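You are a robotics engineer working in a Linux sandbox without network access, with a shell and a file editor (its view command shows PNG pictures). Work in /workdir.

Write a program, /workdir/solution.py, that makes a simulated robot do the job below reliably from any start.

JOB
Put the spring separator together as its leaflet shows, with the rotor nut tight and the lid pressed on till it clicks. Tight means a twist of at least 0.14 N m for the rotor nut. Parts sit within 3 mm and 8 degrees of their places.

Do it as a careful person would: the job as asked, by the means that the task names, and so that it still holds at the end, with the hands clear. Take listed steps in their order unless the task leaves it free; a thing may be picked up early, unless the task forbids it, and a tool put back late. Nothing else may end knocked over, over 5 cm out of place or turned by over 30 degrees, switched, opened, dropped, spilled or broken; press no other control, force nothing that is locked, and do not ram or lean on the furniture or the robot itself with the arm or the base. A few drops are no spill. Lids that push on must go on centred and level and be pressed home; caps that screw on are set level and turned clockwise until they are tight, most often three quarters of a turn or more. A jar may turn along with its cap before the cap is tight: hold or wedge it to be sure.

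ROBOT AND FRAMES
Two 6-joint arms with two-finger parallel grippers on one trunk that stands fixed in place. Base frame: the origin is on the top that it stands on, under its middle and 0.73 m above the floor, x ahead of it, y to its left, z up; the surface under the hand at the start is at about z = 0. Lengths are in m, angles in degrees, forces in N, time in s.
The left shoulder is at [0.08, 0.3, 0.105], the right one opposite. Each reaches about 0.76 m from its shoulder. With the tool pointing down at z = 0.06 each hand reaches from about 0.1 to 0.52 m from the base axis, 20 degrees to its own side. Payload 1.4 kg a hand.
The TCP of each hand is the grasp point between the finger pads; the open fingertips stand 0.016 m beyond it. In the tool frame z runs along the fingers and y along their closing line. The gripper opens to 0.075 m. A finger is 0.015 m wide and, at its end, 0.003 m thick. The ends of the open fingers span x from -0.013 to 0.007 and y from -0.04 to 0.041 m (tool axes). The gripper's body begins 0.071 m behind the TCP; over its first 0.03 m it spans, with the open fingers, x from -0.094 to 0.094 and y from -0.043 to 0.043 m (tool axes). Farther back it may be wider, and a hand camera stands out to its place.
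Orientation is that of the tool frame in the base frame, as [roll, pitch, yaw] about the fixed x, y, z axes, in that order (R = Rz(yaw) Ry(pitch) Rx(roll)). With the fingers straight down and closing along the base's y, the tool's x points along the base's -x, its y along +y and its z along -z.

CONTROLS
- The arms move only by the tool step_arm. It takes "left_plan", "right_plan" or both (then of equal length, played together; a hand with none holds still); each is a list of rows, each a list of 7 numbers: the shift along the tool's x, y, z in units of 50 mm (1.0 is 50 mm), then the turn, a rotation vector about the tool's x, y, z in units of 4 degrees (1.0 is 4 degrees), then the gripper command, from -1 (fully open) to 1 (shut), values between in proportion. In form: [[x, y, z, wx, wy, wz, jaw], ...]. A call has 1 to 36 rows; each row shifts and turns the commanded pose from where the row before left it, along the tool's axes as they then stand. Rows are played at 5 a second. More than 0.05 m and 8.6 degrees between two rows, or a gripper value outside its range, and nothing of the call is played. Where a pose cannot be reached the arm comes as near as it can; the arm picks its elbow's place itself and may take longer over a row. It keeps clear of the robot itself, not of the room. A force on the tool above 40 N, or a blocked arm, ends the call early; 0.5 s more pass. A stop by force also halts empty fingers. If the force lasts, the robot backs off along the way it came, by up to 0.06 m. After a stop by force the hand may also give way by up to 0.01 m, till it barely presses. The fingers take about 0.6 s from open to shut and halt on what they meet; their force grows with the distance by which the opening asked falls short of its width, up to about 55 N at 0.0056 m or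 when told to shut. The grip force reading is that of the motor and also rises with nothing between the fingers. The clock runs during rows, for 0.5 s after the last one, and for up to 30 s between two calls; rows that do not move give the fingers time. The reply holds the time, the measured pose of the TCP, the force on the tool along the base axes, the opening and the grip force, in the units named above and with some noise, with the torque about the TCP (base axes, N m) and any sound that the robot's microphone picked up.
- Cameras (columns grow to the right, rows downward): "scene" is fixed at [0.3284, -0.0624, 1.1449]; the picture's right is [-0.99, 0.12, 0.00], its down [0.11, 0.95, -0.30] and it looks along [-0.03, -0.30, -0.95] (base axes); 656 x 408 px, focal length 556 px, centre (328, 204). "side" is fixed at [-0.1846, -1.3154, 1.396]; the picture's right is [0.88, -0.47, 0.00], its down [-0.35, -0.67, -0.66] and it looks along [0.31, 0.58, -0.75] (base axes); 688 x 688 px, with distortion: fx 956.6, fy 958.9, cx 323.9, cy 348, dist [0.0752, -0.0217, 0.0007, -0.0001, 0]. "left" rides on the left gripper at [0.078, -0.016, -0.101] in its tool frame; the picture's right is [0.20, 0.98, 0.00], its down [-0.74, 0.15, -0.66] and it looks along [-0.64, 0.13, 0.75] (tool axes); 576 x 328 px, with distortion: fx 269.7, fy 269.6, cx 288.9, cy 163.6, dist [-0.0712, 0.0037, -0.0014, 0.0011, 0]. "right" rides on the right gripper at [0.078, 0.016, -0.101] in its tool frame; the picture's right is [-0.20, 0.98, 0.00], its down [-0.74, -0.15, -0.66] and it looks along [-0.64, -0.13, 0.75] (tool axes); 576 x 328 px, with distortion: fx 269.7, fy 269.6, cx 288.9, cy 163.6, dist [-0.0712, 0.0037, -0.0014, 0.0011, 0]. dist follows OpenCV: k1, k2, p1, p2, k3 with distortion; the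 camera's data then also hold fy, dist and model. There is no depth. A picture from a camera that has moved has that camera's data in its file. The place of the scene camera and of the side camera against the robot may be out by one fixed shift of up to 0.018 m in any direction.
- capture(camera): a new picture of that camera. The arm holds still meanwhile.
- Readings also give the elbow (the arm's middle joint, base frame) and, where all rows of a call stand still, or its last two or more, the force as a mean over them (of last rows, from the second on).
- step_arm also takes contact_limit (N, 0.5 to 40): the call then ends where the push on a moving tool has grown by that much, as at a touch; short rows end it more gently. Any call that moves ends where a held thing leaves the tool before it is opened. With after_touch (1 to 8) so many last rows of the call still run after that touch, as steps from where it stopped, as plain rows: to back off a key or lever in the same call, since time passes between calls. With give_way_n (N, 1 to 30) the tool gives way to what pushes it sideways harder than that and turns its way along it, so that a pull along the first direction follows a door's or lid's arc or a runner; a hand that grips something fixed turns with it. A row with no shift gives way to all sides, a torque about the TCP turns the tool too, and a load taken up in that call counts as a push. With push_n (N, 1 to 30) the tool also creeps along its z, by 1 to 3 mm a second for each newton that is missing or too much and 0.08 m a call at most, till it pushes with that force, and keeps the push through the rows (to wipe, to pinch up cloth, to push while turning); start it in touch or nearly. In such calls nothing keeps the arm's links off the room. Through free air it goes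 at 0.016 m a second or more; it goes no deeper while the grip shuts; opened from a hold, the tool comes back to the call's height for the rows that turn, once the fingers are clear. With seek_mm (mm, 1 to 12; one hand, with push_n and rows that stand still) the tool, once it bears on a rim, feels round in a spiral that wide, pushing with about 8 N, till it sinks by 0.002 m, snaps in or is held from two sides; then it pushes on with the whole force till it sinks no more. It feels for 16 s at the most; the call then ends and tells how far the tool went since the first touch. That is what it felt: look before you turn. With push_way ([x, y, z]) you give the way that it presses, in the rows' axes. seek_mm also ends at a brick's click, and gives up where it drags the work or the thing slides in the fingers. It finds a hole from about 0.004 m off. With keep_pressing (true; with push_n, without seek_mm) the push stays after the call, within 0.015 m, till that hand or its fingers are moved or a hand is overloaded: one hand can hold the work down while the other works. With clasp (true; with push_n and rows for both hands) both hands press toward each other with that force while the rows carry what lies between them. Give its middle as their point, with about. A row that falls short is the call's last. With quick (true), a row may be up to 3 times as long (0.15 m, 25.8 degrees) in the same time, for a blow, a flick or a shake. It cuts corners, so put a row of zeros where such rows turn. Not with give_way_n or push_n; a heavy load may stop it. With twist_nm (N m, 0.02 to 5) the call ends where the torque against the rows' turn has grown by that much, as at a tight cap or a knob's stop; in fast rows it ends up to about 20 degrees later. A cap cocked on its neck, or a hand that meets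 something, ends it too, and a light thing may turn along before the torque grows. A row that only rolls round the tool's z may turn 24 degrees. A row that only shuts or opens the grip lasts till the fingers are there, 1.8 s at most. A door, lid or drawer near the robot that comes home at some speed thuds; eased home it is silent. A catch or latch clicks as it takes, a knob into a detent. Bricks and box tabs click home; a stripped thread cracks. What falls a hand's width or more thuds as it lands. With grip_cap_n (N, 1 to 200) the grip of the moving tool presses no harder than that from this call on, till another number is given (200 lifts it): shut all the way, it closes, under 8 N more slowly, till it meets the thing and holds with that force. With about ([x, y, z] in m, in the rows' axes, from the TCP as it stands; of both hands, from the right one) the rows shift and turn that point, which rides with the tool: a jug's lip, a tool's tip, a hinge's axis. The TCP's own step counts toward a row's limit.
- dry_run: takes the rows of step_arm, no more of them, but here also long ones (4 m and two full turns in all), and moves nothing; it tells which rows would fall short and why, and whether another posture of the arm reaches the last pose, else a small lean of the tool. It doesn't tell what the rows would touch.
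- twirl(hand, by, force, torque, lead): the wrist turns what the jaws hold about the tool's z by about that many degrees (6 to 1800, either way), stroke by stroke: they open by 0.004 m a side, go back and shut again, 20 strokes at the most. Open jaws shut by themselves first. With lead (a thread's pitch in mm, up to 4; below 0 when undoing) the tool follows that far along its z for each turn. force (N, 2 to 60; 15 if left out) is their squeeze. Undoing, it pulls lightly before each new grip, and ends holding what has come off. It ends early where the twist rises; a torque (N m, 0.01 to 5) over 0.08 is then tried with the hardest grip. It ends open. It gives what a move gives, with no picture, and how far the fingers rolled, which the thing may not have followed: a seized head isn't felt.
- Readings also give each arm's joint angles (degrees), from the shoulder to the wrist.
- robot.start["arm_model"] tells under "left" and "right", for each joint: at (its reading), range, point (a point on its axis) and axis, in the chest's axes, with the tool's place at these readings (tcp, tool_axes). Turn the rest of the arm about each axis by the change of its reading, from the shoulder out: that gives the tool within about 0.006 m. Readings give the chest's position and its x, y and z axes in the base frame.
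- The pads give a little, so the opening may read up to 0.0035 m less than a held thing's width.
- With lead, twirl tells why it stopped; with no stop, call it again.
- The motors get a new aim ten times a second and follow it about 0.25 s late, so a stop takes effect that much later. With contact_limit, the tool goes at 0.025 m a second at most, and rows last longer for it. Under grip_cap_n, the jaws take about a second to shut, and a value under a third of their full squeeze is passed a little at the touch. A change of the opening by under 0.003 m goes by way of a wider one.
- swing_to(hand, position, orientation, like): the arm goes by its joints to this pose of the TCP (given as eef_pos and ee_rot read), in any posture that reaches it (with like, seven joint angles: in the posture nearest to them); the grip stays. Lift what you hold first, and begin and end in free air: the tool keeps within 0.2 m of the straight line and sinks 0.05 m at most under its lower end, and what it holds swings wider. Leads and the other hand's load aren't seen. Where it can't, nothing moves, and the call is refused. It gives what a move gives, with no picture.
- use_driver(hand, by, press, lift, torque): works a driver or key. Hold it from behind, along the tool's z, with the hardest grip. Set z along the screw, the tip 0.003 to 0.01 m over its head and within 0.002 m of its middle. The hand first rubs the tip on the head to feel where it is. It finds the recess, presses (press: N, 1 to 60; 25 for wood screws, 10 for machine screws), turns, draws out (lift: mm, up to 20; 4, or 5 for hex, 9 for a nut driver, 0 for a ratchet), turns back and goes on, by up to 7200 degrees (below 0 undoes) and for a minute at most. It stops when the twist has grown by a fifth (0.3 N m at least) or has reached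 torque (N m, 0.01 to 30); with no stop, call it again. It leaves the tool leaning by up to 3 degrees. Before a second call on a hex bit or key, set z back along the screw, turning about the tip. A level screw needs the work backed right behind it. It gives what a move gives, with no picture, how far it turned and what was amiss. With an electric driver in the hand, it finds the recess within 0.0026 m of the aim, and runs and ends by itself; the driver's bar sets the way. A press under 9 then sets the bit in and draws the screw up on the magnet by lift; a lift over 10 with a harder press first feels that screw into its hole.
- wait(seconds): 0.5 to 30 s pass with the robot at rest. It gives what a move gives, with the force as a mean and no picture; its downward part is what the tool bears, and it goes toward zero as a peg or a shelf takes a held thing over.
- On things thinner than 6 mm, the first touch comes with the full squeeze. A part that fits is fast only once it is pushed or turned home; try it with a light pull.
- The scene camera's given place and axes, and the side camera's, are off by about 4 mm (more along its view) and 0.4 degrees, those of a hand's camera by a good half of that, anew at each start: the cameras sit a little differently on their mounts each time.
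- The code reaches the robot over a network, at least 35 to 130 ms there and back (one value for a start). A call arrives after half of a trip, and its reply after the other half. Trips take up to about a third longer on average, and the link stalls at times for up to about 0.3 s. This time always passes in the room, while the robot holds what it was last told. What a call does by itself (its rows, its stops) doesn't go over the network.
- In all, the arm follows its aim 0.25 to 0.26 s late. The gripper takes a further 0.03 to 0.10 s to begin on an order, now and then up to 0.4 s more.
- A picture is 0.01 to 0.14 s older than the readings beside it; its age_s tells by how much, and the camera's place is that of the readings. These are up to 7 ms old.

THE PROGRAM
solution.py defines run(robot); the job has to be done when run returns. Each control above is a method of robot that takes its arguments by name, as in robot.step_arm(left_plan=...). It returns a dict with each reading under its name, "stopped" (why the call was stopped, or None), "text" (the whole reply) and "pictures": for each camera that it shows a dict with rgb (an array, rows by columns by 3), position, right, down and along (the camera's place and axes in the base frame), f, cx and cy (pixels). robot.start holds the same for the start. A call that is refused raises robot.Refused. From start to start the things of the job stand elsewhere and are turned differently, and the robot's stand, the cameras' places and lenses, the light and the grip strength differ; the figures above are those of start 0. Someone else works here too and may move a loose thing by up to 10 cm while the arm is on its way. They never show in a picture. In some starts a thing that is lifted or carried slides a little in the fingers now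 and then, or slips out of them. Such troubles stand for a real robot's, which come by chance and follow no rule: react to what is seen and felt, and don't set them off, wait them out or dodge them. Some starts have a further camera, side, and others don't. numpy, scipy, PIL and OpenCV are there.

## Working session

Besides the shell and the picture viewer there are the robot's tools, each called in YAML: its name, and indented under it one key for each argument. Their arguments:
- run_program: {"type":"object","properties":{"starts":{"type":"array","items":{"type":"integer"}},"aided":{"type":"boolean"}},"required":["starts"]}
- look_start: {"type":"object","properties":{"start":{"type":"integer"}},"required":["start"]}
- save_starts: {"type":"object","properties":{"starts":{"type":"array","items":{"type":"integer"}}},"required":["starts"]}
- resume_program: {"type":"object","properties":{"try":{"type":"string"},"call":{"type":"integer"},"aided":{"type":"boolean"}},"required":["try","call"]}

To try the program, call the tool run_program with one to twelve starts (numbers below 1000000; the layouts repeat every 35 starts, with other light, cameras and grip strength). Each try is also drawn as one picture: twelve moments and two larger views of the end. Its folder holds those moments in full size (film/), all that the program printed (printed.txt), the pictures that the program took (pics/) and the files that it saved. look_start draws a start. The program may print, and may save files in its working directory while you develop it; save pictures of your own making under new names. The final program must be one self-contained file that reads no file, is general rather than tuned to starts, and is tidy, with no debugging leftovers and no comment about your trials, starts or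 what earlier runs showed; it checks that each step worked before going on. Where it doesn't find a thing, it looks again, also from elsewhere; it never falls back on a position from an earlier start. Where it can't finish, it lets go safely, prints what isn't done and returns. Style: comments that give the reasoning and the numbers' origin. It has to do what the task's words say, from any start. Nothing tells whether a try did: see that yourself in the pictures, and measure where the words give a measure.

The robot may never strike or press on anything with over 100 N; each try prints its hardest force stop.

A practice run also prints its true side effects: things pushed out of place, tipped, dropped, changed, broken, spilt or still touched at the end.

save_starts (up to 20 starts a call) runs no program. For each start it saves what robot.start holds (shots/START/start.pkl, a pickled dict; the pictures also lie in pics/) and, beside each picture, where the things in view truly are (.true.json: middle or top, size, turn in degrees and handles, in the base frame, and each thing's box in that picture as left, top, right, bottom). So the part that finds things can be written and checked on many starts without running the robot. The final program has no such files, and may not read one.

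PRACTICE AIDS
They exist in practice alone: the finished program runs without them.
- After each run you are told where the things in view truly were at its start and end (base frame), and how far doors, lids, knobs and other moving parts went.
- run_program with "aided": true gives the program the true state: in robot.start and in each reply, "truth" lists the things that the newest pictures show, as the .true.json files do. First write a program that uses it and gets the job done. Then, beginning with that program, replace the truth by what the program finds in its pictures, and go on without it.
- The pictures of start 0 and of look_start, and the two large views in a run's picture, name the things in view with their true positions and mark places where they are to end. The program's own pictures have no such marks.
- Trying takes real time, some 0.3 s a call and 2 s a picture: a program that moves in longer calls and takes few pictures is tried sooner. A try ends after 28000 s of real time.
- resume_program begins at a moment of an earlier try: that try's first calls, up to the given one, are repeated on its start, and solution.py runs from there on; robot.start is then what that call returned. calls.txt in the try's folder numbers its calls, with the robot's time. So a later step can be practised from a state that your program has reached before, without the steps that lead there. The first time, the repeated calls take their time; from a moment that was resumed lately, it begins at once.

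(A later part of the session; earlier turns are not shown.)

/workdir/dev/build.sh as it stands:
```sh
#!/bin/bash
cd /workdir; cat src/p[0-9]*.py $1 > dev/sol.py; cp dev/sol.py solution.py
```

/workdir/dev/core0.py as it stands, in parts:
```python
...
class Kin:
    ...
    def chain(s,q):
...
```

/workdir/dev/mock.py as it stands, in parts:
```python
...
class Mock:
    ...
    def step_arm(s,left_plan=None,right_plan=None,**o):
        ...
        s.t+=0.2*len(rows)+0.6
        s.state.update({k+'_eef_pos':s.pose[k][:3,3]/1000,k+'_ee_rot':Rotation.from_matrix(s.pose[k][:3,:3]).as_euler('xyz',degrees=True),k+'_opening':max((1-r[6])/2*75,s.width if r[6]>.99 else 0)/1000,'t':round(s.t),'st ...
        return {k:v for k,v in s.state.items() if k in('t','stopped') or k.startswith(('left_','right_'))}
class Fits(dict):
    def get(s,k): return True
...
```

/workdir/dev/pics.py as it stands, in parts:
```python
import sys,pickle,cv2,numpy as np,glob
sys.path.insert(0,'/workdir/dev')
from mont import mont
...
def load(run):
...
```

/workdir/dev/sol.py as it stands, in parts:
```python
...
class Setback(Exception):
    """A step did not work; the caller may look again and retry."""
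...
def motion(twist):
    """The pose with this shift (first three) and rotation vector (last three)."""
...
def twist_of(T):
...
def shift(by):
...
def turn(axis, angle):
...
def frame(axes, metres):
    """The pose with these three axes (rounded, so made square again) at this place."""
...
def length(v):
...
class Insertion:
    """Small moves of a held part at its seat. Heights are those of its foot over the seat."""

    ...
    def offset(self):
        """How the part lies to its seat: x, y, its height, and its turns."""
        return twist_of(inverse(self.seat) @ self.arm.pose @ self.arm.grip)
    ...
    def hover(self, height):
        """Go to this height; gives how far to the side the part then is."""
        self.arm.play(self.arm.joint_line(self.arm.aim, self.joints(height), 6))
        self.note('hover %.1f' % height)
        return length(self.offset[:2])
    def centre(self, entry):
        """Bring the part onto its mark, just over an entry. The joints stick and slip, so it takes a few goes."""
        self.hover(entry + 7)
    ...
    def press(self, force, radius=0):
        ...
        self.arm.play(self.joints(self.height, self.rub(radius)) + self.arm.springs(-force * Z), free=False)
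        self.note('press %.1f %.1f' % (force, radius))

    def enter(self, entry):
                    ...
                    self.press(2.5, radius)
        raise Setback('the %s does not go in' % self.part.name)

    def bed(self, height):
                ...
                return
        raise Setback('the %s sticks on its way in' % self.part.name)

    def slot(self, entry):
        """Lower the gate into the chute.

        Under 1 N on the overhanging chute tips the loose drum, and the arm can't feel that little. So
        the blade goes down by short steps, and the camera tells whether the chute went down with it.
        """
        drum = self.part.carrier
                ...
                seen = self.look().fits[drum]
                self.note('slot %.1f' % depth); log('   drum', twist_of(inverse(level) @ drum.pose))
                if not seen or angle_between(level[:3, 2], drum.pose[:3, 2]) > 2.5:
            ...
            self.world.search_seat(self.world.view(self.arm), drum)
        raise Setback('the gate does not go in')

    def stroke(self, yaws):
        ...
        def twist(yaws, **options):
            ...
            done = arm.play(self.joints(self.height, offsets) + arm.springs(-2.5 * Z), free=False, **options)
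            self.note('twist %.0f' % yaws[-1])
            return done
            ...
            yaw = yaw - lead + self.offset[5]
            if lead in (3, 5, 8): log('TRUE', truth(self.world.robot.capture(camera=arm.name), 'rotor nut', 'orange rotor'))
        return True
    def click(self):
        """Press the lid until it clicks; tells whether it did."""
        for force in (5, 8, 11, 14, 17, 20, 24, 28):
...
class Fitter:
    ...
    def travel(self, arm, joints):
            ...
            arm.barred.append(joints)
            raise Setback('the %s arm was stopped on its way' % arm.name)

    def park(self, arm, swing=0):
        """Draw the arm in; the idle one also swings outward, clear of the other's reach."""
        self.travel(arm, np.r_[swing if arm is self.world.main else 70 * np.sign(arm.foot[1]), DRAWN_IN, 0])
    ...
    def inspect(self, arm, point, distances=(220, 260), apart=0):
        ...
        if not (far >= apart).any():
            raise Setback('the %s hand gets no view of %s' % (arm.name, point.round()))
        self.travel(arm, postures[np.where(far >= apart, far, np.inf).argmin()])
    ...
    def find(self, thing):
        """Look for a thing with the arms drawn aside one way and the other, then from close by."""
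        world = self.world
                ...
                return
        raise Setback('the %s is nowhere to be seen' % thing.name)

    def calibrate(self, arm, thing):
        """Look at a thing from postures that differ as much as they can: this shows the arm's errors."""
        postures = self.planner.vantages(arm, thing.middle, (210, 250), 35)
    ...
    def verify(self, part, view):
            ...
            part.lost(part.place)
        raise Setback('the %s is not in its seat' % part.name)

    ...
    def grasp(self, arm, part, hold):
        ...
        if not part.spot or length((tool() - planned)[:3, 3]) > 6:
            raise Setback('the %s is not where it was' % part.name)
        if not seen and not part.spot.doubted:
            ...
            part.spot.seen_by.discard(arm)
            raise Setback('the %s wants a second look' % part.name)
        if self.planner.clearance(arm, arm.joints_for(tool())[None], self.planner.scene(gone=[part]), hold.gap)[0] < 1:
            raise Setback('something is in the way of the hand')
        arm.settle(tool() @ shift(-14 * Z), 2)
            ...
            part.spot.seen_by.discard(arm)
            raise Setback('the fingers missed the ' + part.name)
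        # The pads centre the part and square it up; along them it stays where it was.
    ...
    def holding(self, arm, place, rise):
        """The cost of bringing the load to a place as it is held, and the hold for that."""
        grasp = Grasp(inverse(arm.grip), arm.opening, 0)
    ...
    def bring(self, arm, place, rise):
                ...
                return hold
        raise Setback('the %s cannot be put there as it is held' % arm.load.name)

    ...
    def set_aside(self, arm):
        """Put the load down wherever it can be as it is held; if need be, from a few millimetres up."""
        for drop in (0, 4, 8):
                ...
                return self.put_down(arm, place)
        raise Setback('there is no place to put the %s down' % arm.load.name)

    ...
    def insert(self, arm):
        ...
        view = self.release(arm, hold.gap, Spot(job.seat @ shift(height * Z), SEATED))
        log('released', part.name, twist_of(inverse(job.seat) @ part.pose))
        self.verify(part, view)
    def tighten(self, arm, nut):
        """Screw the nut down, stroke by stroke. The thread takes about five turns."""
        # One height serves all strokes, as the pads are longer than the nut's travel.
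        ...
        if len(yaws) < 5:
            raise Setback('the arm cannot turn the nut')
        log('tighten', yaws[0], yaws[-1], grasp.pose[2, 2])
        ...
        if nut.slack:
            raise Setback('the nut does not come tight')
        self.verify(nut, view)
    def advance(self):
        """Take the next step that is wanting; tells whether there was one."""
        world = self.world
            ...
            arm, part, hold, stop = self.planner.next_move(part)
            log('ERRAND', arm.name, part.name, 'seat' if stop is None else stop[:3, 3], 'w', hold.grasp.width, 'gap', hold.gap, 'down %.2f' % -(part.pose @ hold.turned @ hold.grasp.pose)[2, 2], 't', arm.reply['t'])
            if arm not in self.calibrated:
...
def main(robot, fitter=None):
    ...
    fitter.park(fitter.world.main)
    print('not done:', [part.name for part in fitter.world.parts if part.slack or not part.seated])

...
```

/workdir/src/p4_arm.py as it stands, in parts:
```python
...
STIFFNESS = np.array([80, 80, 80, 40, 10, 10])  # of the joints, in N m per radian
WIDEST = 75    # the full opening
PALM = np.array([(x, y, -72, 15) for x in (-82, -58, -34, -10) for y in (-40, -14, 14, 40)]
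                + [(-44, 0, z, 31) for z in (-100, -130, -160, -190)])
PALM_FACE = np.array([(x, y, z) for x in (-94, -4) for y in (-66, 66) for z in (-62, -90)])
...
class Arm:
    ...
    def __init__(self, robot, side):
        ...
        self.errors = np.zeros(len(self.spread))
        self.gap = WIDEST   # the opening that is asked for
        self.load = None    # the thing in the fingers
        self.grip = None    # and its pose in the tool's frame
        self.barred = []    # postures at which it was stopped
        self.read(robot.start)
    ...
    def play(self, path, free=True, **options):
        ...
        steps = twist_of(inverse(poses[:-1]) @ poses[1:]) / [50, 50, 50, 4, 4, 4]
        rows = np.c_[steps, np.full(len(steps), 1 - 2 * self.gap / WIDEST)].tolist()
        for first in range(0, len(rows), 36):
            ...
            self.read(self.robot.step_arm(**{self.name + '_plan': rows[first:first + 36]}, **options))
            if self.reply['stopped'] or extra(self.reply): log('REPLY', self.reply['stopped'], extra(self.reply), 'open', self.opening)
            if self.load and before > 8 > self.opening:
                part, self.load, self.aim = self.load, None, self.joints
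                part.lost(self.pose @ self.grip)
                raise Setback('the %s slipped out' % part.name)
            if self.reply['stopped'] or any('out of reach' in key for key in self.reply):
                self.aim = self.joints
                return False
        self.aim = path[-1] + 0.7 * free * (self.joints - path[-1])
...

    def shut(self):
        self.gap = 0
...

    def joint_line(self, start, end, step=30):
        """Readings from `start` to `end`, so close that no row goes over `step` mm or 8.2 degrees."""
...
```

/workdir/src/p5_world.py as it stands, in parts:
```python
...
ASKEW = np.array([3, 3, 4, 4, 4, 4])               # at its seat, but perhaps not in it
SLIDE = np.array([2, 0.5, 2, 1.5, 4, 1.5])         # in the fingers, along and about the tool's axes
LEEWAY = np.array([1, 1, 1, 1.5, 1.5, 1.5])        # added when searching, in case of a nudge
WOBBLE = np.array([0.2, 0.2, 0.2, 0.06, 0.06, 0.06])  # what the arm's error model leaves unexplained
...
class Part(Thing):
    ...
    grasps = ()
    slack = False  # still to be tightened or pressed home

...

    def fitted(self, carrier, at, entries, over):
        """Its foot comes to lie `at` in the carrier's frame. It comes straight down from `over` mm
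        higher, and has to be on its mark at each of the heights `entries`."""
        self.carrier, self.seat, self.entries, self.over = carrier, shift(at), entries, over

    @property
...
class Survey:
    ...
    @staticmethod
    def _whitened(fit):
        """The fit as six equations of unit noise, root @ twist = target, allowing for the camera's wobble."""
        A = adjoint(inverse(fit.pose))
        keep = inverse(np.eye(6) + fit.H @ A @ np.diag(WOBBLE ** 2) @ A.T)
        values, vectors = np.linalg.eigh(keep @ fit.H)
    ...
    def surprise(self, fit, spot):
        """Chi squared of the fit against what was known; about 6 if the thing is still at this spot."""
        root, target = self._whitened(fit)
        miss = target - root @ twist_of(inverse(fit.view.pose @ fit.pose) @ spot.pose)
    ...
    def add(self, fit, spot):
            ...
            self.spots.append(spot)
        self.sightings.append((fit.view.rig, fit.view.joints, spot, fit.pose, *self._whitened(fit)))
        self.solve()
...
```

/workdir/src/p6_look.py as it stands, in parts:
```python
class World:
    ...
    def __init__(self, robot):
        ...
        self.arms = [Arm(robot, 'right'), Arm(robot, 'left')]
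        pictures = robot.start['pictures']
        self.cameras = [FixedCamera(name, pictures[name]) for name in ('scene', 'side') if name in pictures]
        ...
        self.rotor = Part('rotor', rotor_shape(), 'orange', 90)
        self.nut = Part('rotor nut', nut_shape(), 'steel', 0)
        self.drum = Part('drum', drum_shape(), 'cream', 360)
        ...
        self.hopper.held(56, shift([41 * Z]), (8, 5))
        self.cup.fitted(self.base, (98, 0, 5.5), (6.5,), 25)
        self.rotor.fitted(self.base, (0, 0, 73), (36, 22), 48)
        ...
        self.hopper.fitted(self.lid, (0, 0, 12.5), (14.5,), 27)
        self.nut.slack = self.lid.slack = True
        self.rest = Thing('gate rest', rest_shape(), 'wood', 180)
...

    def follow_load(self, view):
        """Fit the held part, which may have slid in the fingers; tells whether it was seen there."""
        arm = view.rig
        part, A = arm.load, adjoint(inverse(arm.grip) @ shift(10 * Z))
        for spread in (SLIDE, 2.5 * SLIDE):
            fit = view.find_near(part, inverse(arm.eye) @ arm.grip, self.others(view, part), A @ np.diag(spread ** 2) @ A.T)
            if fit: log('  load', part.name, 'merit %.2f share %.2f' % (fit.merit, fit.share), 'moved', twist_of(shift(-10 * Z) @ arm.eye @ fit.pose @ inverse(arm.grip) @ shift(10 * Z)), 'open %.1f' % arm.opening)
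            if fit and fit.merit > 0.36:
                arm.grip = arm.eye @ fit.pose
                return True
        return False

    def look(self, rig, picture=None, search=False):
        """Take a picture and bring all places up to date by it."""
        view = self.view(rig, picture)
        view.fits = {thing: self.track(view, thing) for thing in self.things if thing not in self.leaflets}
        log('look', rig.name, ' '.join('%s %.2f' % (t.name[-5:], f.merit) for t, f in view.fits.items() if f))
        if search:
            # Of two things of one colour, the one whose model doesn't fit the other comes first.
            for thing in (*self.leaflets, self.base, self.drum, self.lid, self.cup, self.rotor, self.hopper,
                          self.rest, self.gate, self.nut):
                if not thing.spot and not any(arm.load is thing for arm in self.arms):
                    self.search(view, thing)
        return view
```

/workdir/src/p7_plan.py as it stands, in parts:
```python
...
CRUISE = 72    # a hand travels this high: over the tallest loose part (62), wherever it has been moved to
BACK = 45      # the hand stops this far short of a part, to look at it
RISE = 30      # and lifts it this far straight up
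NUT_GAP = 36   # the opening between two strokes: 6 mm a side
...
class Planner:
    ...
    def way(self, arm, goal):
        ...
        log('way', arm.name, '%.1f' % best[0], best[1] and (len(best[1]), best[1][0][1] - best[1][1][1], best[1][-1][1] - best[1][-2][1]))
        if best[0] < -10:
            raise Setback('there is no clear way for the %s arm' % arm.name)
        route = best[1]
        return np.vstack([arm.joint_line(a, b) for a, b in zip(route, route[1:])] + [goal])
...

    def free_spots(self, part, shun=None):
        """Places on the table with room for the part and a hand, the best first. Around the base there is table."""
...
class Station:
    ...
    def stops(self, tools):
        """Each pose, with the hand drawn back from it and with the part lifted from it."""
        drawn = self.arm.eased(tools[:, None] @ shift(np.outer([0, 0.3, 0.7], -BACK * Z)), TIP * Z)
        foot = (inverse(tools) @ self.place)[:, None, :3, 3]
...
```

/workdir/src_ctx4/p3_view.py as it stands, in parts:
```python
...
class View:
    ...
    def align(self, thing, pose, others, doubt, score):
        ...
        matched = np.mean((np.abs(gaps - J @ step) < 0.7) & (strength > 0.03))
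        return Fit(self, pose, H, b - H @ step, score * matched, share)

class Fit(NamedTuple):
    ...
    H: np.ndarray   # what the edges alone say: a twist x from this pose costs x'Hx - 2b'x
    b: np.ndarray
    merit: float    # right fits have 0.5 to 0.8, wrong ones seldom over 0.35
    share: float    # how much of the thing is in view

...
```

```bash
cd /workdir; cp -r src src_ctx5; cat > /tmp/e1.py <<'EOF'
import sys; sys.path.insert(0,'/workdir/dev')
from sub import *
# ---- arm
sub('p4_arm.py', """        self.gap = WIDEST   # the opening that is asked for
        self.load = None    # the thing in the fingers
        self.grip = None    # and its pose in the tool's frame
""", """        self.gap = WIDEST   # how far the fingers are to open
        self.closed = False
        self.load = None    # the thing in the fingers,
        self.grip = None    # its pose in the tool's frame,
        self.anchor = None  # and that pose when it was grasped or last slid
""")
sub('p4_arm.py', "np.full(len(steps), 1 - 2 * self.gap / WIDEST)]", "np.full(len(steps), 1 if self.closed else 1 - 2 * self.gap / WIDEST)]")
cut('p4_arm.py', "            if self.reply['stopped'] or extra(self.reply): log(", "            if self.reply['stopped'] or any('out of reach'", """            if self.reply['stopped'] or extra(self.reply): log('REPLY', self.reply['stopped'], extra(self.reply), 'open', self.opening)
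            if self.load and ('left the tool' in str(self.reply['stopped']) or self.opening < before - 6):
                part, self.load, self.aim = self.load, None, self.joints
                part.lost(self.pose @ self.grip)
                self.open()
                self.draw_back()
                raise Setback('the %s slipped out' % part.name)
""")
cut('p4_arm.py', "    def shut(self):", "    def joint_line(", '''    def shut(self, **options):
        self.closed = True
        self.play([self.aim] * 2, free=False, **options)

    def take(self, part, grip):
        self.load, self.grip, self.anchor = part, grip, grip

    def open(self):
        """Let go, after easing off: a hand that still pressed would jump."""
        self.play(self.joints, free=False)
        self.closed, self.load = False, None
        self.play([self.aim] * 2, free=False)

    def drawn_back(self, T):
        return self.eased(T @ shift(-BACK * Z), TIP * Z)

    def draw_back(self):
        self.line(self.drawn_back(self.pose))

''')
sub('p4_arm.py', "WIDEST = 75    # the full opening\n", "WIDEST = 75    # the full opening\nBACK = 32      # the hand stops this far short of a part, to look at it\n")
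sub('p7_plan.py', "BACK = 45      # the hand stops this far short of a part, to look at it\n", "")
sub('p7_plan.py', "np.outer([0, 0.3, 0.7], -BACK * Z)", "np.outer([0, 0.4, 1], -BACK * Z)")
# ---- fits
sub('p3_view.py', "        return Fit(self, pose, H, b - H @ step, score * matched, share)", """        # Blur moves an outline by up to a quarter of a mm, which makes the thing seem nearer or farther.
        depth = np.r_[inverse(pose)[:3, 3] - thing.shape.middle, 0, 0, 0] * 0.25 / thing.shape.radius
        return Fit(self, pose, H, b - H @ step, depth, score * matched, share)""")
sub('p3_view.py', """    b: np.ndarray
""", """    b: np.ndarray
    depth: np.ndarray  # the twist along the line of sight that it may be off by, whatever H says
""")
sub('p5_world.py', """    def _whitened(fit):""", """    def whitened(fit):""")
sub('p5_world.py', "fit.H @ A @ np.diag(WOBBLE ** 2) @ A.T)", "fit.H @ (A @ np.diag(WOBBLE ** 2) @ A.T + np.outer(fit.depth, fit.depth)))")
sub('p5_world.py', "root, target = self._whitened(fit)", "root, target = self.whitened(fit)")
sub('p5_world.py', "*self._whitened(fit)))", "*self.whitened(fit)))")
sub('p5_world.py', "SLIDE = np.array([2, 0.5, 2, 1.5, 4, 1.5])         # in the fingers, along and about the tool's axes\n",
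"""HELD = np.array([0.5, 0.6, 0.5, 1, 1.5, 1.5])      # just grasped, along and about the tool's axes
SLIDE = np.array([2, 0.7, 3, 2, 5, 3])             # after sliding in the fingers
""")
cut('p6_look.py', "    def follow_load(self, view):", "    def look(self, rig", '''    def follow_load(self, view):
        """Bring the held part's place in the fingers up to date.

        The camera sees it from the same side every time, so a second picture adds nothing, and one
        says little about its distance. The grasp told that better, unless the part has slid since.
        """
        arm = view.rig
        part, A = arm.load, adjoint(inverse(arm.anchor) @ shift(10 * Z))
        held, slid = (A @ np.diag(spread ** 2) @ A.T for spread in (HELD, SLIDE))
        pose, others = inverse(arm.eye) @ arm.grip, self.others(view, part)
        fits = [view.find_near(part, pose, others, wider * slid) for wider in (0.25, 1, 4)]
        merit, fit = best_of([(fit.merit, fit) for fit in fits if fit] + [(0.36, None)])
        if not fit:
            log('  load', part.name, 'NOT SEEN', [f and round(f.merit, 2) for f in fits])
            return
        root, target = Survey.whitened(fit)
        miss = target - root @ twist_of(inverse(arm.eye @ fit.pose) @ arm.anchor)
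        for doubt in (held, slid):
            pull = np.linalg.solve(np.eye(6) + root @ doubt @ root.T, miss)
            arm.grip = arm.anchor @ motion(doubt @ root.T @ pull)
            log('  load', part.name, 'merit %.2f share %.2f chi %.1f' % (fit.merit, fit.share, miss @ pull), 'off anchor', twist_of(shift(-10 * Z) @ arm.grip @ inverse(arm.anchor) @ shift(10 * Z)), 'open %.1f' % arm.opening)
            if miss @ pull < 25:
                break
        if doubt is slid:
            arm.anchor = arm.grip

''')
# ---- planner
sub('p7_plan.py', """        if best[0] < -10:
""", """        if best[0] < -10:
            arm.barred.append(goal)
""")
sub('p7_plan.py', "    def free_spots(self, part, shun=None):", '''    def sight(self, arm, postures, target):
        """For each posture, by how much the camera's line to the target misses the things that stand about."""
        eyes = arm.camera(postures, arm.errors)[:, :3, 3]
        points = (target + (eyes - target)[:, None] * np.linspace(0.1, 0.8, 22)[:, None]).reshape(-1, 3)
        apart = [thing.shape.distance(apply(inverse(thing.pose), points)).reshape(len(eyes), -1).min(1)
                 for thing in self.world.things if length(thing.middle - target) > 8]
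        return np.min(apart, 0, initial=ROOMY)

    def free_spots(self, part, shun=None):''')
sub('p5_world.py', '''    def fitted(self, carrier, at, entries, over):
        """Its foot comes to lie `at` in the carrier's frame. It comes straight down from `over` mm
        higher, and has to be on its mark at each of the heights `entries`."""
        self.carrier, self.seat, self.entries, self.over = carrier, shift(at), entries, over
''', '''    def fitted(self, carrier, at, entries, over, twist):
        """Its foot comes to lie `at` in the carrier's frame. It comes straight down from `over` mm higher,
        and has to be on its mark at each of the heights `entries`, where it may be twisted to and fro."""
        self.carrier, self.seat, self.entries, self.over, self.twist = carrier, shift(at), entries, over, twist
''')
cut('p6_look.py', "        self.cup.fitted(", "        self.nut.slack =", """        self.cup.fitted(self.base, (98, 0, 5.5), (6.5,), over=25, twist=5)
        self.rotor.fitted(self.base, (0, 0, 73), (36, 22), over=48, twist=22)
        self.nut.fitted(self.base, (0, 0, 99), (10,), over=28, twist=22)
        self.drum.fitted(self.base, (0, 0, 70), (8,), over=54, twist=3)
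        self.gate.fitted(self.drum, (68, 0, 29), (18.5,), over=30, twist=2)
        self.lid.fitted(self.drum, (0, 0, 54.8), (7.2,), over=22, twist=3.5)
        self.hopper.fitted(self.lid, (0, 0, 12.5), (14.5,), over=27, twist=12)
""")
EOF
python3 /tmp/e1.py
cat > src/p8_work.py <<'EOF'
# ---------------------------------------------------------------- the work

# After a miss, the aim moves by these mm along the tool's x and y; x first, which the camera judges worse.
RETRIES = 1.2 * np.array([(0, 0, 0), (1, 0, 0), (-1, 0, 0), (0, 1, 0), (0, -1, 0)])
TIGHT = 0.35     # N m as read: the job's 0.14, what the wrist's friction hides (up to 0.12), and some to spare
LIGHT_GRIP = 25  # N: on the running nut the pads slip before the thread can come to harm
FULL_GRIP = 200  # lifts the cap


class Insertion:
    """Small moves of a held part at its seat. Heights are those of its foot over the seat."""

    def __init__(self, world, arm, turned):
        self.world, self.arm, self.part, self.turned = world, arm, arm.load, turned
        self.aside = np.zeros(3)

    @property
    def seat(self):
        return shift(self.aside) @ self.part.place @ self.turned

    @property
    def offset(self):
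        """How the part lies to its seat: x, y, its height, and its turns."""
        return twist_of(inverse(self.seat) @ self.arm.pose @ self.arm.grip)

    @property
    def height(self):
        return self.offset[2]

    def joints(self, height, offsets=np.zeros(6)):
        arm = self.arm
        return arm.joints_for(arm.eased(self.seat @ shift(height * Z) @ motion(offsets) @ inverse(arm.grip)))

    def note(self, what):
        arm = self.arm
        log('   ' + what, self.offset, 'F', arm.force, 'M', arm.torque, 'lag', arm.joints - arm.aim, 'open %.1f' % arm.opening)

    def look(self):
        view = self.world.look(self.arm)
        self.world.follow_load(view)
        return view

    def hover(self, height):
        """Go to this height; gives how far to the side the part then is."""
        self.arm.play(self.arm.joint_line(self.arm.aim, self.joints(height), 6))
        self.note('hover %.1f' % height)
        return length(self.offset[:2])

    def centre(self, entry, retry):
        """Bring the part onto its mark, just over an entry. The joints stick and slip, so it takes a few goes."""
        self.aside = self.arm.pose[:3, :3] @ retry * [1, 1, 0]
        self.hover(entry + 7)
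        self.look()
        for height in (3.5, 2, 1.5, 1.5, 1.5, 1.5):
            if self.hover(entry + height) < 0.5 and height < 3:
                return

    def rub(self, height, radius, rows=36):
        """Readings that spiral out to this radius and back. A rim that is twisted meanwhile slips more easily."""
        t = np.linspace(0, 1, rows + 1)[1:]
        swell, phase = radius * np.minimum(1.2 * t, 6 - 6 * t), 2 * np.pi * rows / 9 * t
        path = self.joints(height, np.c_[swell * np.cos(phase), swell * np.sin(phase), np.zeros((rows, 3)),
                                         self.part.twist * np.sin(phase / 2)])
        return path[(self.arm.chain.margin(path) > 0) | (t == 1)]

    def press(self, force):
        """Push straight down with about this force."""
        self.arm.play([self.joints(self.height) + self.arm.springs(-force * Z)] * 2, free=False)
        self.note('press %.1f' % force)

    def enter(self, entry):
        """Get the part past an entry. A command 4 mm too deep presses with 2.5 N."""
        for retry in RETRIES:
            self.centre(entry, retry)
            for rubbing in (False, True):
                if rubbing:
                    self.arm.play(self.rub(self.height - 2, 2), free=False)
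                self.arm.play([self.joints(entry - 4.5)] * 2, free=False)
                self.note('rubbed' if rubbing else 'down')
                if self.height < entry - 2.5:
                    return
        raise Setback('the %s does not go in' % self.part.name)

    def bed(self):
        """Take the part down to its seat, and rub it where it sticks."""
        self.arm.play(self.arm.joint_line(self.arm.aim, self.joints(-1.5), 3), free=False)
        for force in (2.5, 4, 7):
            self.press(force)
            if self.height < 2:
                return
            self.arm.play(self.rub(self.height - force, force / 2, 18), free=False)
        raise Setback('the %s sticks on its way in' % self.part.name)

    def slot(self, entry):
        """Lower the gate into the chute.

        Under 1 N on the overhanging chute tips the loose drum, and the arm can't feel that little. So
        the blade goes down by short steps, and the camera tells whether the chute went down with it.
        """
        drum = self.part.carrier
        for retry in RETRIES:
            self.centre(entry, retry)
            level, seat = drum.pose, self.seat
            for depth in (1, 2.5, 4, 5.5):
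                self.arm.play(self.rub(entry - depth, 1.5, 18) if depth < 2 else self.joints(entry - depth))
                seen = self.look().fits[drum]
                self.note('slot %.1f' % depth); log('   drum', twist_of(inverse(level) @ drum.pose))
                if not seen or angle_between(level[:3, 2], drum.pose[:3, 2]) > 2.5:
                    break
                if self.height < entry - 3.5:
                    for height in (entry - 8, 5, 2):  # it drops the rest when let go
                        self.hover(height)
                    return
            self.arm.line(seat @ shift((entry + 7) * Z) @ inverse(self.arm.grip))
            self.world.search_seat(self.world.view(self.arm), drum)
            if not drum.in_place:
                break
        raise Setback('the gate does not go in')

    def screw(self, yaws, **options):
        """Turn the nut through these angles under a light push; tells whether it got to the last."""
        yaws = np.asarray(yaws, float)
        self.turned = turn(Z, yaws[-1])
        path = self.joints(self.height, np.outer(yaws - yaws[-1], np.eye(6)[5]))
        done = self.arm.play(path + self.arm.springs(-2.5 * Z), free=False, **options)
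        self.note('twist %.0f' % yaws[-1])
        return done

    def stroke(self, yaws):
        """One clockwise stroke; tells whether the nut came tight."""
        while len(yaws) and not self.screw(yaws, twist_nm=0.2, grip_cap_n=LIGHT_GRIP):
            # The twist has risen, perhaps only by the joints' friction. A slow turn tells: a degree gives up to 0.17 N m.
            yaw = yaws[-1] + (self.offset[5] + 20) % 360 - 20
            log('TRUE', truth(self.world.robot.capture(camera=self.arm.name), 'rotor nut', 'orange rotor'))
            for yaw in np.arange(yaw - 1.5, max(yaw - 13, yaws[-1] - 1), -1.5):
                self.screw([yaw] * 3, grip_cap_n=FULL_GRIP)
                if self.arm.torque[2] > TIGHT:
                    log('TRUE', truth(self.world.robot.capture(camera=self.arm.name), 'rotor nut', 'orange rotor'))
                    return True
            yaws = yaws[yaws < yaw - 1]
        return False

    def click(self):
        """Press the lid until it clicks; tells whether it did."""
        for force in (5, 8, 11, 14, 17, 20, 24, 28):
            self.press(force)
            if 'click' in self.arm.reply['text']:
                return True
        return False


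class Fitter:
    def __init__(self, robot):
        self.world = World(robot)
        self.planner = Planner(self.world)
        self.calibrated = set()

    # ------------------------------------------------------------ looking

    def travel(self, arm, joints):
        if not arm.play(self.planner.way(arm, joints)):
            arm.barred.append(joints)
            raise Setback('the %s arm was stopped on its way' % arm.name)

    def park(self, arm, swing=0):
        """Draw the arm in; the idle one also swings outward, clear of the other's reach."""
        self.travel(arm, np.r_[swing if arm is self.world.main else 70 * np.sign(arm.foot[1]), DRAWN_IN, 0])

    def look_from_above(self):
        for camera in self.world.cameras:
            self.world.look(camera, search=True)

    def take_stock(self):
        world = self.world
        for camera in world.cameras:
            world.look(camera, world.robot.start['pictures'][camera.name], search=True)
        for arm in world.arms[::-1]:
            self.park(arm)
        if len(world.things) < 11:
            self.look_from_above()

    def inspect(self, arm, point, distances=(220, 260), apart=0):
        """Look at a point from a near posture with a free view, `apart` degrees from the present one if it can be."""
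        postures = self.planner.vantages(arm, point, distances)
        if not len(postures):
            raise Setback('the %s hand gets no view of %s' % (arm.name, point.round()))
        far = np.abs(postures - arm.joints).max(1)
        costs = far + 500 * (far < apart) + 8 * np.maximum(12 - self.planner.sight(arm, postures, point), 0)
        self.travel(arm, postures[costs.argmin()])
        return self.world.look(arm, search=True)

    def examine(self, arm, part):
        """Get the arm's own camera to see a part, from up to three sides; else it isn't where it was thought to be."""
        for apart in (0, 40, 60):
            self.inspect(arm, part.middle, apart=apart)
            if not part.spot or arm in part.spot.seen_by:
                return
        part.lost(part.pose)

    def find(self, thing):
        """Look for a thing with the arms drawn aside one way and the other, then from close by."""
        world = self.world
        for swing in (0, 50, -50):
            for arm in world.arms:
                self.park(arm, swing)
            self.look_from_above()
            if thing.spot:
                return
            if swing == 0 and thing in world.parts and thing.carrier.seated and thing.let_downs:
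                if world.search_seat(self.inspect(world.main, apply(thing.place, thing.shape.middle[None])[0]), thing):
                    thing.seated = thing.in_place or thing is world.nut
                if thing.spot:
                    return
        points = [np.array([x, y, 20.0]) for x in (200, 380) for y in range(-550, 200, 150)]
        for point in thing.let_downs[-1:] + points:
            arm = min(world.arms, key=lambda arm: length(arm.foot - point))
            if len(self.planner.vantages(arm, point * [1, 1, 0], (280, 340))):
                self.inspect(arm, point * [1, 1, 0], (280, 340))
                self.park(arm)
            if thing.spot:
                return
        raise Setback('the %s is nowhere to be seen' % thing.name)

    def calibrate(self, arm, thing):
        """Look at a thing from postures that differ as much as they can: this shows the arm's errors."""
        postures = self.planner.vantages(arm, thing.middle, (210, 250), 35)
        if len(postures):
            chosen = [np.abs(postures - arm.joints).max(1).argmin()]
            for _ in range(6):
                chosen.append(length((postures[:, None] - postures[chosen]) * [1, 1, 1, 1, 1, 0.5]).min(1).argmax())
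            for joints in sorted(postures[chosen], key=lambda joints: joints[5]):
                self.travel(arm, joints)
                self.world.look(arm)
        self.calibrated.add(arm)

    def verify(self, part, view=None):
        """Make sure that a part lies in its seat; where it doesn't, it has to be fitted again."""
        world = self.world
        if view and view.fits.get(part) and part.in_place:
            return
        # One view says little about depth, so a doubt is settled by more.
        middle = apply(part.place, part.shape.middle[None])[0]
        for apart in (30, 40, 60):
            view = self.inspect(world.main, middle, apart=apart)
            seen = view.fits.get(part) or world.search_seat(view, part)
            log('verify', part.name, bool(seen), twist_of(inverse(part.place) @ part.pose))
            if seen and part.in_place:
                return
        # A nut that is still on its stud is never pulled at, only screwed on further.
        part.slack, part.seated = part in (world.nut, world.lid), part is world.nut
        if not seen:
            part.lost(part.place)
        raise Setback('the %s is not in its seat' % part.name)

    # ------------------------------------------------------------ handling

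    def grasp(self, arm, part, hold):
        def tool():
            return part.pose @ hold.turned @ hold.grasp.pose

        planned, arm.gap = tool(), hold.gap
        self.travel(arm, arm.joints_for(arm.drawn_back(planned)))
        # A last look: the part or a neighbour may have been moved meanwhile.
        seen = self.world.look(arm, search=True).fits.get(part)
        if not part.spot or length((tool() - planned)[:3, 3]) > 6:
            raise Setback('the %s is not where it was' % part.name)
        if not seen and not part.spot.doubted:
            part.spot.doubted = True
            part.spot.seen_by.discard(arm)
            raise Setback('the %s wants a second look' % part.name)
        if self.planner.clearance(arm, arm.joints_for(tool())[None], self.planner.scene(gone=[part]), hold.gap)[0] < 1:
            raise Setback('something is in the way of the hand')
        arm.settle(tool() @ shift(-14 * Z), 2)
        arm.settle(tool(), 1.2)
        off = twist_of(inverse(arm.pose) @ tool())
        arm.shut(grip_cap_n=FULL_GRIP)
        log('shut', off, arm.opening, twist_of(inverse(arm.pose) @ tool()))
        if abs(arm.opening - hold.grasp.width + 1.5) > 4:  # the pads give by up to 3.5 mm
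            arm.open()
            arm.draw_back()
            part.spot.seen_by.discard(arm)
            raise Setback('the fingers missed the ' + part.name)
        # The pads centre the part and square it up; along them it stays where it was.
        arm.take(part, motion(off * [1, 0, 1, 0, 1, 0]) @ inverse(hold.turned @ hold.grasp.pose))
        part.spot = None

    def lift(self, arm):
        for rider in self.world.parts:
            if rider.carrier is arm.load and rider.seated:
                rider.lost(rider.pose)
        arm.line(arm.eased(shift(RISE * Z) @ arm.told))
        self.world.follow_load(self.world.look(arm))

    def holding(self, arm, place, rise):
        """The cost of bringing the load to a place as it is held, and the hold for that."""
        grasp = Grasp(inverse(arm.grip), arm.opening, 0)
        return Station(self.planner, arm, arm.load, place, rise, self.planner.scene(), [grasp]).carry()

    def bring(self, arm, place, rise):
        """Carry the load to `rise` over a place; gives the turn of it that suits the arm best there."""
        for _ in range(3):
            hold = self.holding(arm, place, rise)[1]
            if not hold:
                break
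            arm.gap = hold.gap
            self.travel(arm, arm.joints_for(arm.eased(shift(rise * Z) @ place @ hold.turned @ hold.grasp.pose)))
            self.world.follow_load(self.world.look(arm))
            slid = twist_of(arm.grip @ hold.grasp.pose)
            if length(slid[:3]) < 3 and length(slid[3:]) < 4:
                return hold.turned
        raise Setback('the %s cannot be put there as it is held' % arm.load.name)

    def release(self, arm, spot):
        part = arm.load
        arm.open()
        part.spot = spot
        arm.draw_back()
        return self.world.look(arm)

    def put_down(self, arm, place):
        place = place @ self.bring(arm, place, RISE)
        arm.settle(shift(5 * Z) @ place @ inverse(arm.grip), 2)
        arm.line(shift(-7 * Z) @ arm.told, free=False)
        self.release(arm, Spot(place, STANDING * [0.1, 0.1, 1, 1, 1, 0.2]))
        if arm is not self.world.main:
            self.park(arm)

    def set_aside(self, arm):
        """Put the load down wherever it can be as it is held; if need be, from a few millimetres up."""
        for drop in (0, 4, 8):
            places = [shift(drop * Z) @ place for place in self.planner.free_places(arm.load)]
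            cost, place = min(((self.holding(arm, place, RISE)[0], place) for place in places),
                              key=lambda pair: pair[0], default=(np.inf, None))
            if cost < np.inf:
                return self.put_down(arm, place)
        raise Setback('there is no place to put the %s down' % arm.load.name)

    # ------------------------------------------------------------ fitting

    def insert(self, arm):
        part, world = arm.load, self.world
        job = Insertion(world, arm, self.bring(arm, part.place, part.over))
        # The nut goes on near the start of a stroke, leaving room for its twist.
        yaws = self.planner.strokes(arm, part, 6, inverse(arm.grip))[3:] if part is world.nut else ()
        if len(yaws):
            job.turned = turn(Z, yaws[0])
        try:
            job.hover(part.over)
            for entry in part.entries:
                (job.slot if part is world.gate else job.enter)(entry)
            if not part.slack and part is not world.gate:
                job.bed()
        except Setback:
            if arm.load:
                job.hover(part.over)
            raise
        if len(yaws):  # the first stroke starts the thread while the nut is still held level
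            job.stroke(yaws)
        if part is world.lid:
            part.slack = not job.click()
        log('seated', part.name, job.offset)
        view = self.release(arm, Spot(part.place @ job.turned @ shift(np.clip(job.height, 0, 7) * part.slack * Z), SEATED))
        part.seated = True
        log('released', part.name, twist_of(inverse(job.seat) @ part.pose))
        self.verify(part, view)

    def tighten(self, arm, nut):
        """Screw the nut down, stroke by stroke. The thread takes about five turns."""
        # One height serves all strokes, as the pads are longer than the nut's travel.
        grasps = [grasp for grasp in nut.grasps if grasp.cost == 0 and grasp.pose[2, 2] < -0.85]
        runs = [self.planner.strokes(arm, nut, 2, grasp.pose) for grasp in grasps]
        grasp, yaws = max(zip(grasps, runs), key=lambda pair: len(pair[1]) + 50 * -pair[0].pose[2, 2])
        if len(yaws) < 5:
            raise Setback('the arm cannot turn the nut')
        log('tighten', yaws[0], yaws[-1], grasp.pose[2, 2])
        tools = nut.place @ shift(2 * Z) @ turn(Z, yaws) @ grasp.pose
        arm.gap = NUT_GAP
        self.travel(arm, arm.joints_for(arm.drawn_back(tools[0])))
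        for _ in range(3600 // (yaws[0] - yaws[-1])):
            arm.settle(tools[0], 1.5)
            arm.shut(grip_cap_n=LIGHT_GRIP)
            if abs(arm.opening - grasp.width + 1.5) > 4:
                arm.open()
                break
            arm.take(nut, inverse(grasp.pose))
            nut.slack = not Insertion(self.world, arm, turn(Z, yaws[0])).stroke(yaws)
            arm.open()
            if not nut.slack:
                break
            arm.play(arm.joints_for(tools[length((tools - arm.pose)[:, :3, 0]).argmin()::-1]))
        arm.draw_back()
        nut.spot = Spot(nut.place, SEATED * [1, 1, 3, 1, 1, 1])
        view = self.world.look(arm)
        log('tightened', twist_of(inverse(nut.place) @ nut.pose))
        self.verify(nut, view)
        if nut.slack:
            raise Setback('the nut does not come tight')

    def advance(self):
        """Take the next step that is wanting; tells whether there was one."""
        world = self.world
        for arm in world.arms:
            if arm.load:
                self.set_aside(arm)
        if not world.base.spot:
            self.find(world.base)
        if world.main not in self.calibrated:
            self.calibrate(world.main, world.base)
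        for part in world.parts:
            if part.seated and not part.in_place and part not in (world.rotor, world.nut):
                self.verify(part)
        part = next((part for part in world.parts if part.slack or not part.seated), None)
        if not part:
            return False
        if not part.spot:
            self.find(part)
        elif part.seated and part is world.nut:
            self.tighten(world.main, part)
        elif part.seated:
            raise Setback('the lid did not click')
        else:
            arm, part, hold, stop = self.planner.next_move(part)
            log('ERRAND', arm.name, part.name, 'seat' if stop is None else stop[:3, 3], 'w', hold.grasp.width, 'gap', hold.gap, 'down %.2f' % -(part.pose @ hold.turned @ hold.grasp.pose)[2, 2], 't', arm.reply['t'])
            if arm not in self.calibrated:
                self.calibrate(arm, part)
            elif arm not in part.spot.seen_by:
                self.examine(arm, part)
            else:
                self.grasp(arm, part, hold)
                self.lift(arm)
                self.insert(arm) if stop is None else self.put_down(arm, stop)
                arm.barred.clear()
        return True


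def main(robot, fitter=None):
    if not fitter:
        fitter = Fitter(robot)
        fitter.take_stock()
    setbacks = 0
    for _ in range(60):
        checkpoint(fitter)
        try:
            if not fitter.advance():
                break
        except (Setback, robot.Refused) as setback:
            log('SETBACK', setback); print(setback)
            setbacks += 1
            if setbacks > 3:
                break
    fitter.park(fitter.world.main)
    print('not done:', [part.name for part in fitter.world.parts if part.slack or not part.seated])
EOF
dev/build.sh; cd dev; export OMP_NUM_THREADS=1 OPENBLAS_NUM_THREADS=1; sed -i "s/'t':round(s.t),'stopped':None})/'t':round(s.t),'stopped':None,'text':'click'})/; s/if k in('t','stopped')/if k in('t','stopped','text')/" mock.py; timeout 300 python3 mock.py 4 12
```

```text
not done: []
4 calls 196 t 397.0 cpu 16 | catcup rotsea rotnut dru[11> drusea chugat lidsea hopsea | ['tighten 248 8 -1.0']
not done: []
12 calls 185 t 364.0 cpu 13 | catcup rotsea rotnut drusea chugat lidsea hopsea | ['tighten 256 16 -1.0']
```

```bash
cd /workdir; python3 - <<'EOF'
import sys; sys.path.insert(0,'/workdir/dev')
from sub import *
sub('p8_work.py', """        view = self.release(arm, Spot(part.place @ job.turned @ shift(np.clip(job.height, 0, 7) * part.slack * Z), SEATED))
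        part.seated = True
""", """        part.seated = True
        view = self.release(arm, Spot(part.place @ job.turned @ shift(np.clip(job.height, 0, 7) * part.slack * Z), SEATED))
""")
EOF
dev/build.sh
```

```text
(no output)
```

run_program:
  starts: [4,12,2,1]
  aided: true

```text
start 4: the program ran to its end; ended at 752 s after 295 calls; force stops 0; side effects: none; picture: runs/019_start4/film.png
truly, at the start (base frame, m): catch cup middle [0.48, -0.317, 0.028], turned -151.0 degrees; orange rotor middle [0.174, -0.018, 0.013], turned 113.0 degrees; separator drum middle [0.344, 0.093, 0.031], turned 57.0 degrees; chute gate middle [0.151, -0.218, 0.006], turned -51.0 degrees; feed hopper middle [0.365, -0.32, 0.023], turned -103.0 degrees; rotor nut middle [0.18, -0.111, 0.007], turned -153.0 degrees; drum lid middle [0.251, -0.357, 0.014], turned -93.0 degrees; thumb nut middle [0.383, 0.283, 0.007], turned 90.0 degrees; thumb nut middle [0.373, 0.353, 0.007], turned 90.0 degrees; press bridge middle [0.463, 0.318, 0.006], turned -86.0 degrees; palm knob middle [0.283, 0.328, 0.015], turned 90.0 degrees; gate rest middle [0.238, -0.152, 0.007], turned 0.0 degrees; brass die middle [0.243, 0.473, 0.008], turned -84.0 degrees; spring separator leaflet middle [0.632, -0.122, 0.133], turned -90.0 degrees; hand press leaflet middle [0.632, 0.488, 0.133], turned -90.0 degrees; press ram middle [0.448, 0.673, 0.045], turned -95.0 degrees
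truly, at the end (base frame, m): catch cup middle [0.348, -0.181, 0.034], turned 29.0 degrees; orange rotor middle [0.348, -0.082, 0.086], turned -1.0 degrees; separator drum middle [0.344, 0.093, 0.031], turned 57.0 degrees; chute gate middle [0.151, -0.218, 0.006], turned -51.0 degrees; feed hopper middle [0.365, -0.32, 0.023], turned -103.0 degrees; rotor nut middle [0.348, -0.082, 0.106], turned -179.0 degrees; drum lid middle [0.251, -0.357, 0.014], turned -93.0 degrees; gate rest middle [0.238, -0.152, 0.007], turned 0.0 degrees; palm knob middle [0.283, 0.328, 0.015], turned 90.0 degrees; thumb nut middle [0.383, 0.283, 0.007], turned 90.0 degrees; thumb nut middle [0.373, 0.353, 0.007], turned 90.0 degrees; brass die middle [0.243, 0.473, 0.008], turned -84.0 degrees; press bridge middle [0.463, 0.318, 0.006], turned -86.0 degrees
the rotor is not where it was
the nut does not come tight
the rotor nut slipped out
the rotor nut slipped out
not done: ['rotor nut', 'drum', 'chute gate', 'lid', 'hopper']
calls 295 real 908 cpu 31

start 12: the program ran to its end; ended at 159 s after 109 calls; force stops 0; side effects: none; picture: runs/019_start12/film.png
truly, at the start (base frame, m): catch cup middle [0.382, -0.061, 0.028], turned -72.0 degrees; orange rotor middle [0.261, 0.117, 0.013], turned -173.0 degrees; separator drum middle [0.409, 0.072, 0.031], turned -93.0 degrees; chute gate middle [0.12, -0.099, 0.006], turned -176.0 degrees; feed hopper middle [0.043, -0.139, 0.023], turned -88.0 degrees; rotor nut middle [0.261, 0.035, 0.007], turned 46.0 degrees; drum lid middle [0.148, 0.006, 0.014], turned -120.0 degrees; thumb nut middle [0.333, 0.333, 0.007], turned 90.0 degrees; press bridge middle [0.413, 0.368, 0.006], turned -86.0 degrees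; thumb nut middle [0.323, 0.403, 0.007], turned 90.0 degrees; palm knob middle [0.233, 0.378, 0.015], turned 90.0 degrees; spring separator leaflet middle [0.579, -0.069, 0.133], turned -91.0 degrees; hand press leaflet middle [0.582, 0.538, 0.133], turned -90.0 degrees; gate rest middle [0.188, -0.102, 0.007], turned 0.0 degrees; brass die middle [0.193, 0.523, 0.008], turned -84.0 degrees; return spring middle [0.308, 0.688, 0.025], turned 90.0 degrees
truly, at the end (base frame, m): catch cup middle [0.298, -0.129, 0.034], turned -74.0 degrees; orange rotor middle [0.298, -0.032, 0.086], turned 90.0 degrees; separator drum middle [0.409, 0.072, 0.031], turned -93.0 degrees; chute gate middle [0.12, -0.099, 0.006], turned -176.0 degrees; feed hopper middle [0.043, -0.139, 0.023], turned -88.0 degrees; rotor nut middle [0.261, 0.038, 0.007], turned 44.0 degrees; drum lid middle [0.148, 0.006, 0.014], turned -120.0 degrees; gate rest middle [0.188, -0.102, 0.007], turned 0.0 degrees; palm knob middle [0.233, 0.378, 0.015], turned 90.0 degrees; thumb nut middle [0.333, 0.333, 0.007], turned 90.0 degrees; thumb nut middle [0.323, 0.403, 0.007], turned 90.0 degrees; press bridge middle [0.413, 0.368, 0.006], turned -86.0 degrees; spring separator leaflet middle [0.579, -0.069, 0.133], turned -91.0 degrees; brass die middle [0.193, 0.523, 0.008], turned -84.0 degrees
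the rotor is not where it was
the rotor is not where it was
the fingers missed the rotor
the rotor nut slipped out
not done: ['rotor nut', 'drum', 'chute gate', 'lid', 'hopper']
calls 109 real 212 cpu 26

start 2: the program ran to its end; ended at 677 s after 307 calls; force stops 0; side effects: none; picture: runs/019_start2/film.png
truly, at the start (base frame, m): catch cup middle [0.431, -0.157, 0.028], turned -112.0 degrees; orange rotor middle [0.221, 0.039, 0.013], turned -125.0 degrees; separator drum middle [0.355, 0.103, 0.031], turned 101.0 degrees; chute gate middle [0.437, -0.27, 0.006], turned -15.0 degrees; feed hopper middle [0.115, -0.133, 0.023], turned 135.0 degrees; rotor nut middle [0.25, -0.267, 0.007], turned 15.0 degrees; drum lid middle [0.338, -0.307, 0.014], turned -65.0 degrees; thumb nut middle [0.383, 0.283, 0.007], turned 90.0 degrees; thumb nut middle [0.373, 0.353, 0.007], turned 90.0 degrees; press bridge middle [0.463, 0.318, 0.006], turned -86.0 degrees; palm knob middle [0.283, 0.328, 0.015], turned 90.0 degrees; gate rest middle [0.238, -0.152, 0.007], turned 0.0 degrees; brass die middle [0.243, 0.473, 0.008], turned -84.0 degrees; spring separator leaflet middle [0.632, -0.122, 0.133], turned -90.0 degrees; hand press leaflet middle [0.632, 0.488, 0.133], turned -90.0 degrees; return spring middle [0.358, 0.638, 0.025], turned 90.0 degrees
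truly, at the end (base frame, m): catch cup middle [0.348, -0.18, 0.034], turned -127.0 degrees; orange rotor middle [0.348, -0.082, 0.086], turned 180.0 degrees; separator drum middle [0.355, 0.103, 0.031], turned 101.0 degrees; chute gate middle [0.437, -0.27, 0.006], turned -15.0 degrees; feed hopper middle [0.115, -0.133, 0.023], turned 135.0 degrees; rotor nut middle [0.348, -0.082, 0.106], turned 36.0 degrees; drum lid middle [0.338, -0.307, 0.014], turned -65.0 degrees; gate rest middle [0.238, -0.152, 0.007], turned 0.0 degrees; palm knob middle [0.283, 0.328, 0.015], turned 90.0 degrees; thumb nut middle [0.383, 0.283, 0.007], turned 90.0 degrees; thumb nut middle [0.373, 0.353, 0.007], turned 90.0 degrees; brass die middle [0.243, 0.473, 0.008], turned -84.0 degrees; press bridge middle [0.463, 0.318, 0.006], turned -86.0 degrees
the rotor nut slipped out
the rotor nut slipped out
the rotor nut slipped out
the rotor nut slipped out
not done: ['rotor nut', 'drum', 'chute gate', 'lid', 'hopper']
calls 307 real 826 cpu 32

start 1: the program ran to its end; ended at 1306 s after 479 calls; force stops 0; side effects: none; picture: runs/019_start1/film.png
truly, at the start (base frame, m): catch cup middle [0.156, -0.158, 0.028], turned 48.0 degrees; orange rotor middle [0.256, 0.063, 0.013], turned 178.0 degrees; separator drum middle [0.467, 0.084, 0.031], turned -83.0 degrees; chute gate middle [0.373, -0.339, 0.006], turned 25.0 degrees; feed hopper middle [0.259, -0.026, 0.023], turned 7.0 degrees; rotor nut middle [0.432, -0.107, 0.007], turned 65.0 degrees; drum lid middle [0.227, -0.314, 0.014], turned -36.0 degrees; thumb nut middle [0.383, 0.283, 0.007], turned 90.0 degrees; thumb nut middle [0.373, 0.353, 0.007], turned 90.0 degrees; press bridge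 middle [0.463, 0.318, 0.006], turned -86.0 degrees; gate rest middle [0.238, -0.152, 0.007], turned 0.0 degrees; spring separator leaflet middle [0.632, -0.122, 0.133], turned -90.0 degrees; hand press leaflet middle [0.632, 0.488, 0.133], turned -90.0 degrees; press ram middle [0.448, 0.673, 0.045], turned -95.0 degrees
truly, at the end (base frame, m): catch cup middle [0.349, -0.18, 0.034], turned -73.0 degrees; orange rotor middle [0.348, -0.082, 0.086], turned 180.0 degrees; separator drum middle [0.467, 0.084, 0.031], turned -83.0 degrees; chute gate middle [0.373, -0.339, 0.006], turned 25.0 degrees; feed hopper middle [0.259, -0.026, 0.023], turned 7.0 degrees; rotor nut middle [0.348, -0.082, 0.106], turned -122.0 degrees; drum lid middle [0.227, -0.314, 0.014], turned -36.0 degrees; gate rest middle [0.238, -0.152, 0.007], turned 0.0 degrees; thumb nut middle [0.383, 0.283, 0.007], turned 90.0 degrees; thumb nut middle [0.373, 0.353, 0.007], turned 90.0 degrees; press bridge middle [0.463, 0.318, 0.006], turned -86.0 degrees
the nut does not come tight
the nut does not come tight
the nut does not come tight
the nut does not come tight
not done: ['rotor nut', 'drum', 'chute gate', 'lid', 'hopper']
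calls 479 real 1526 cpu 34
```

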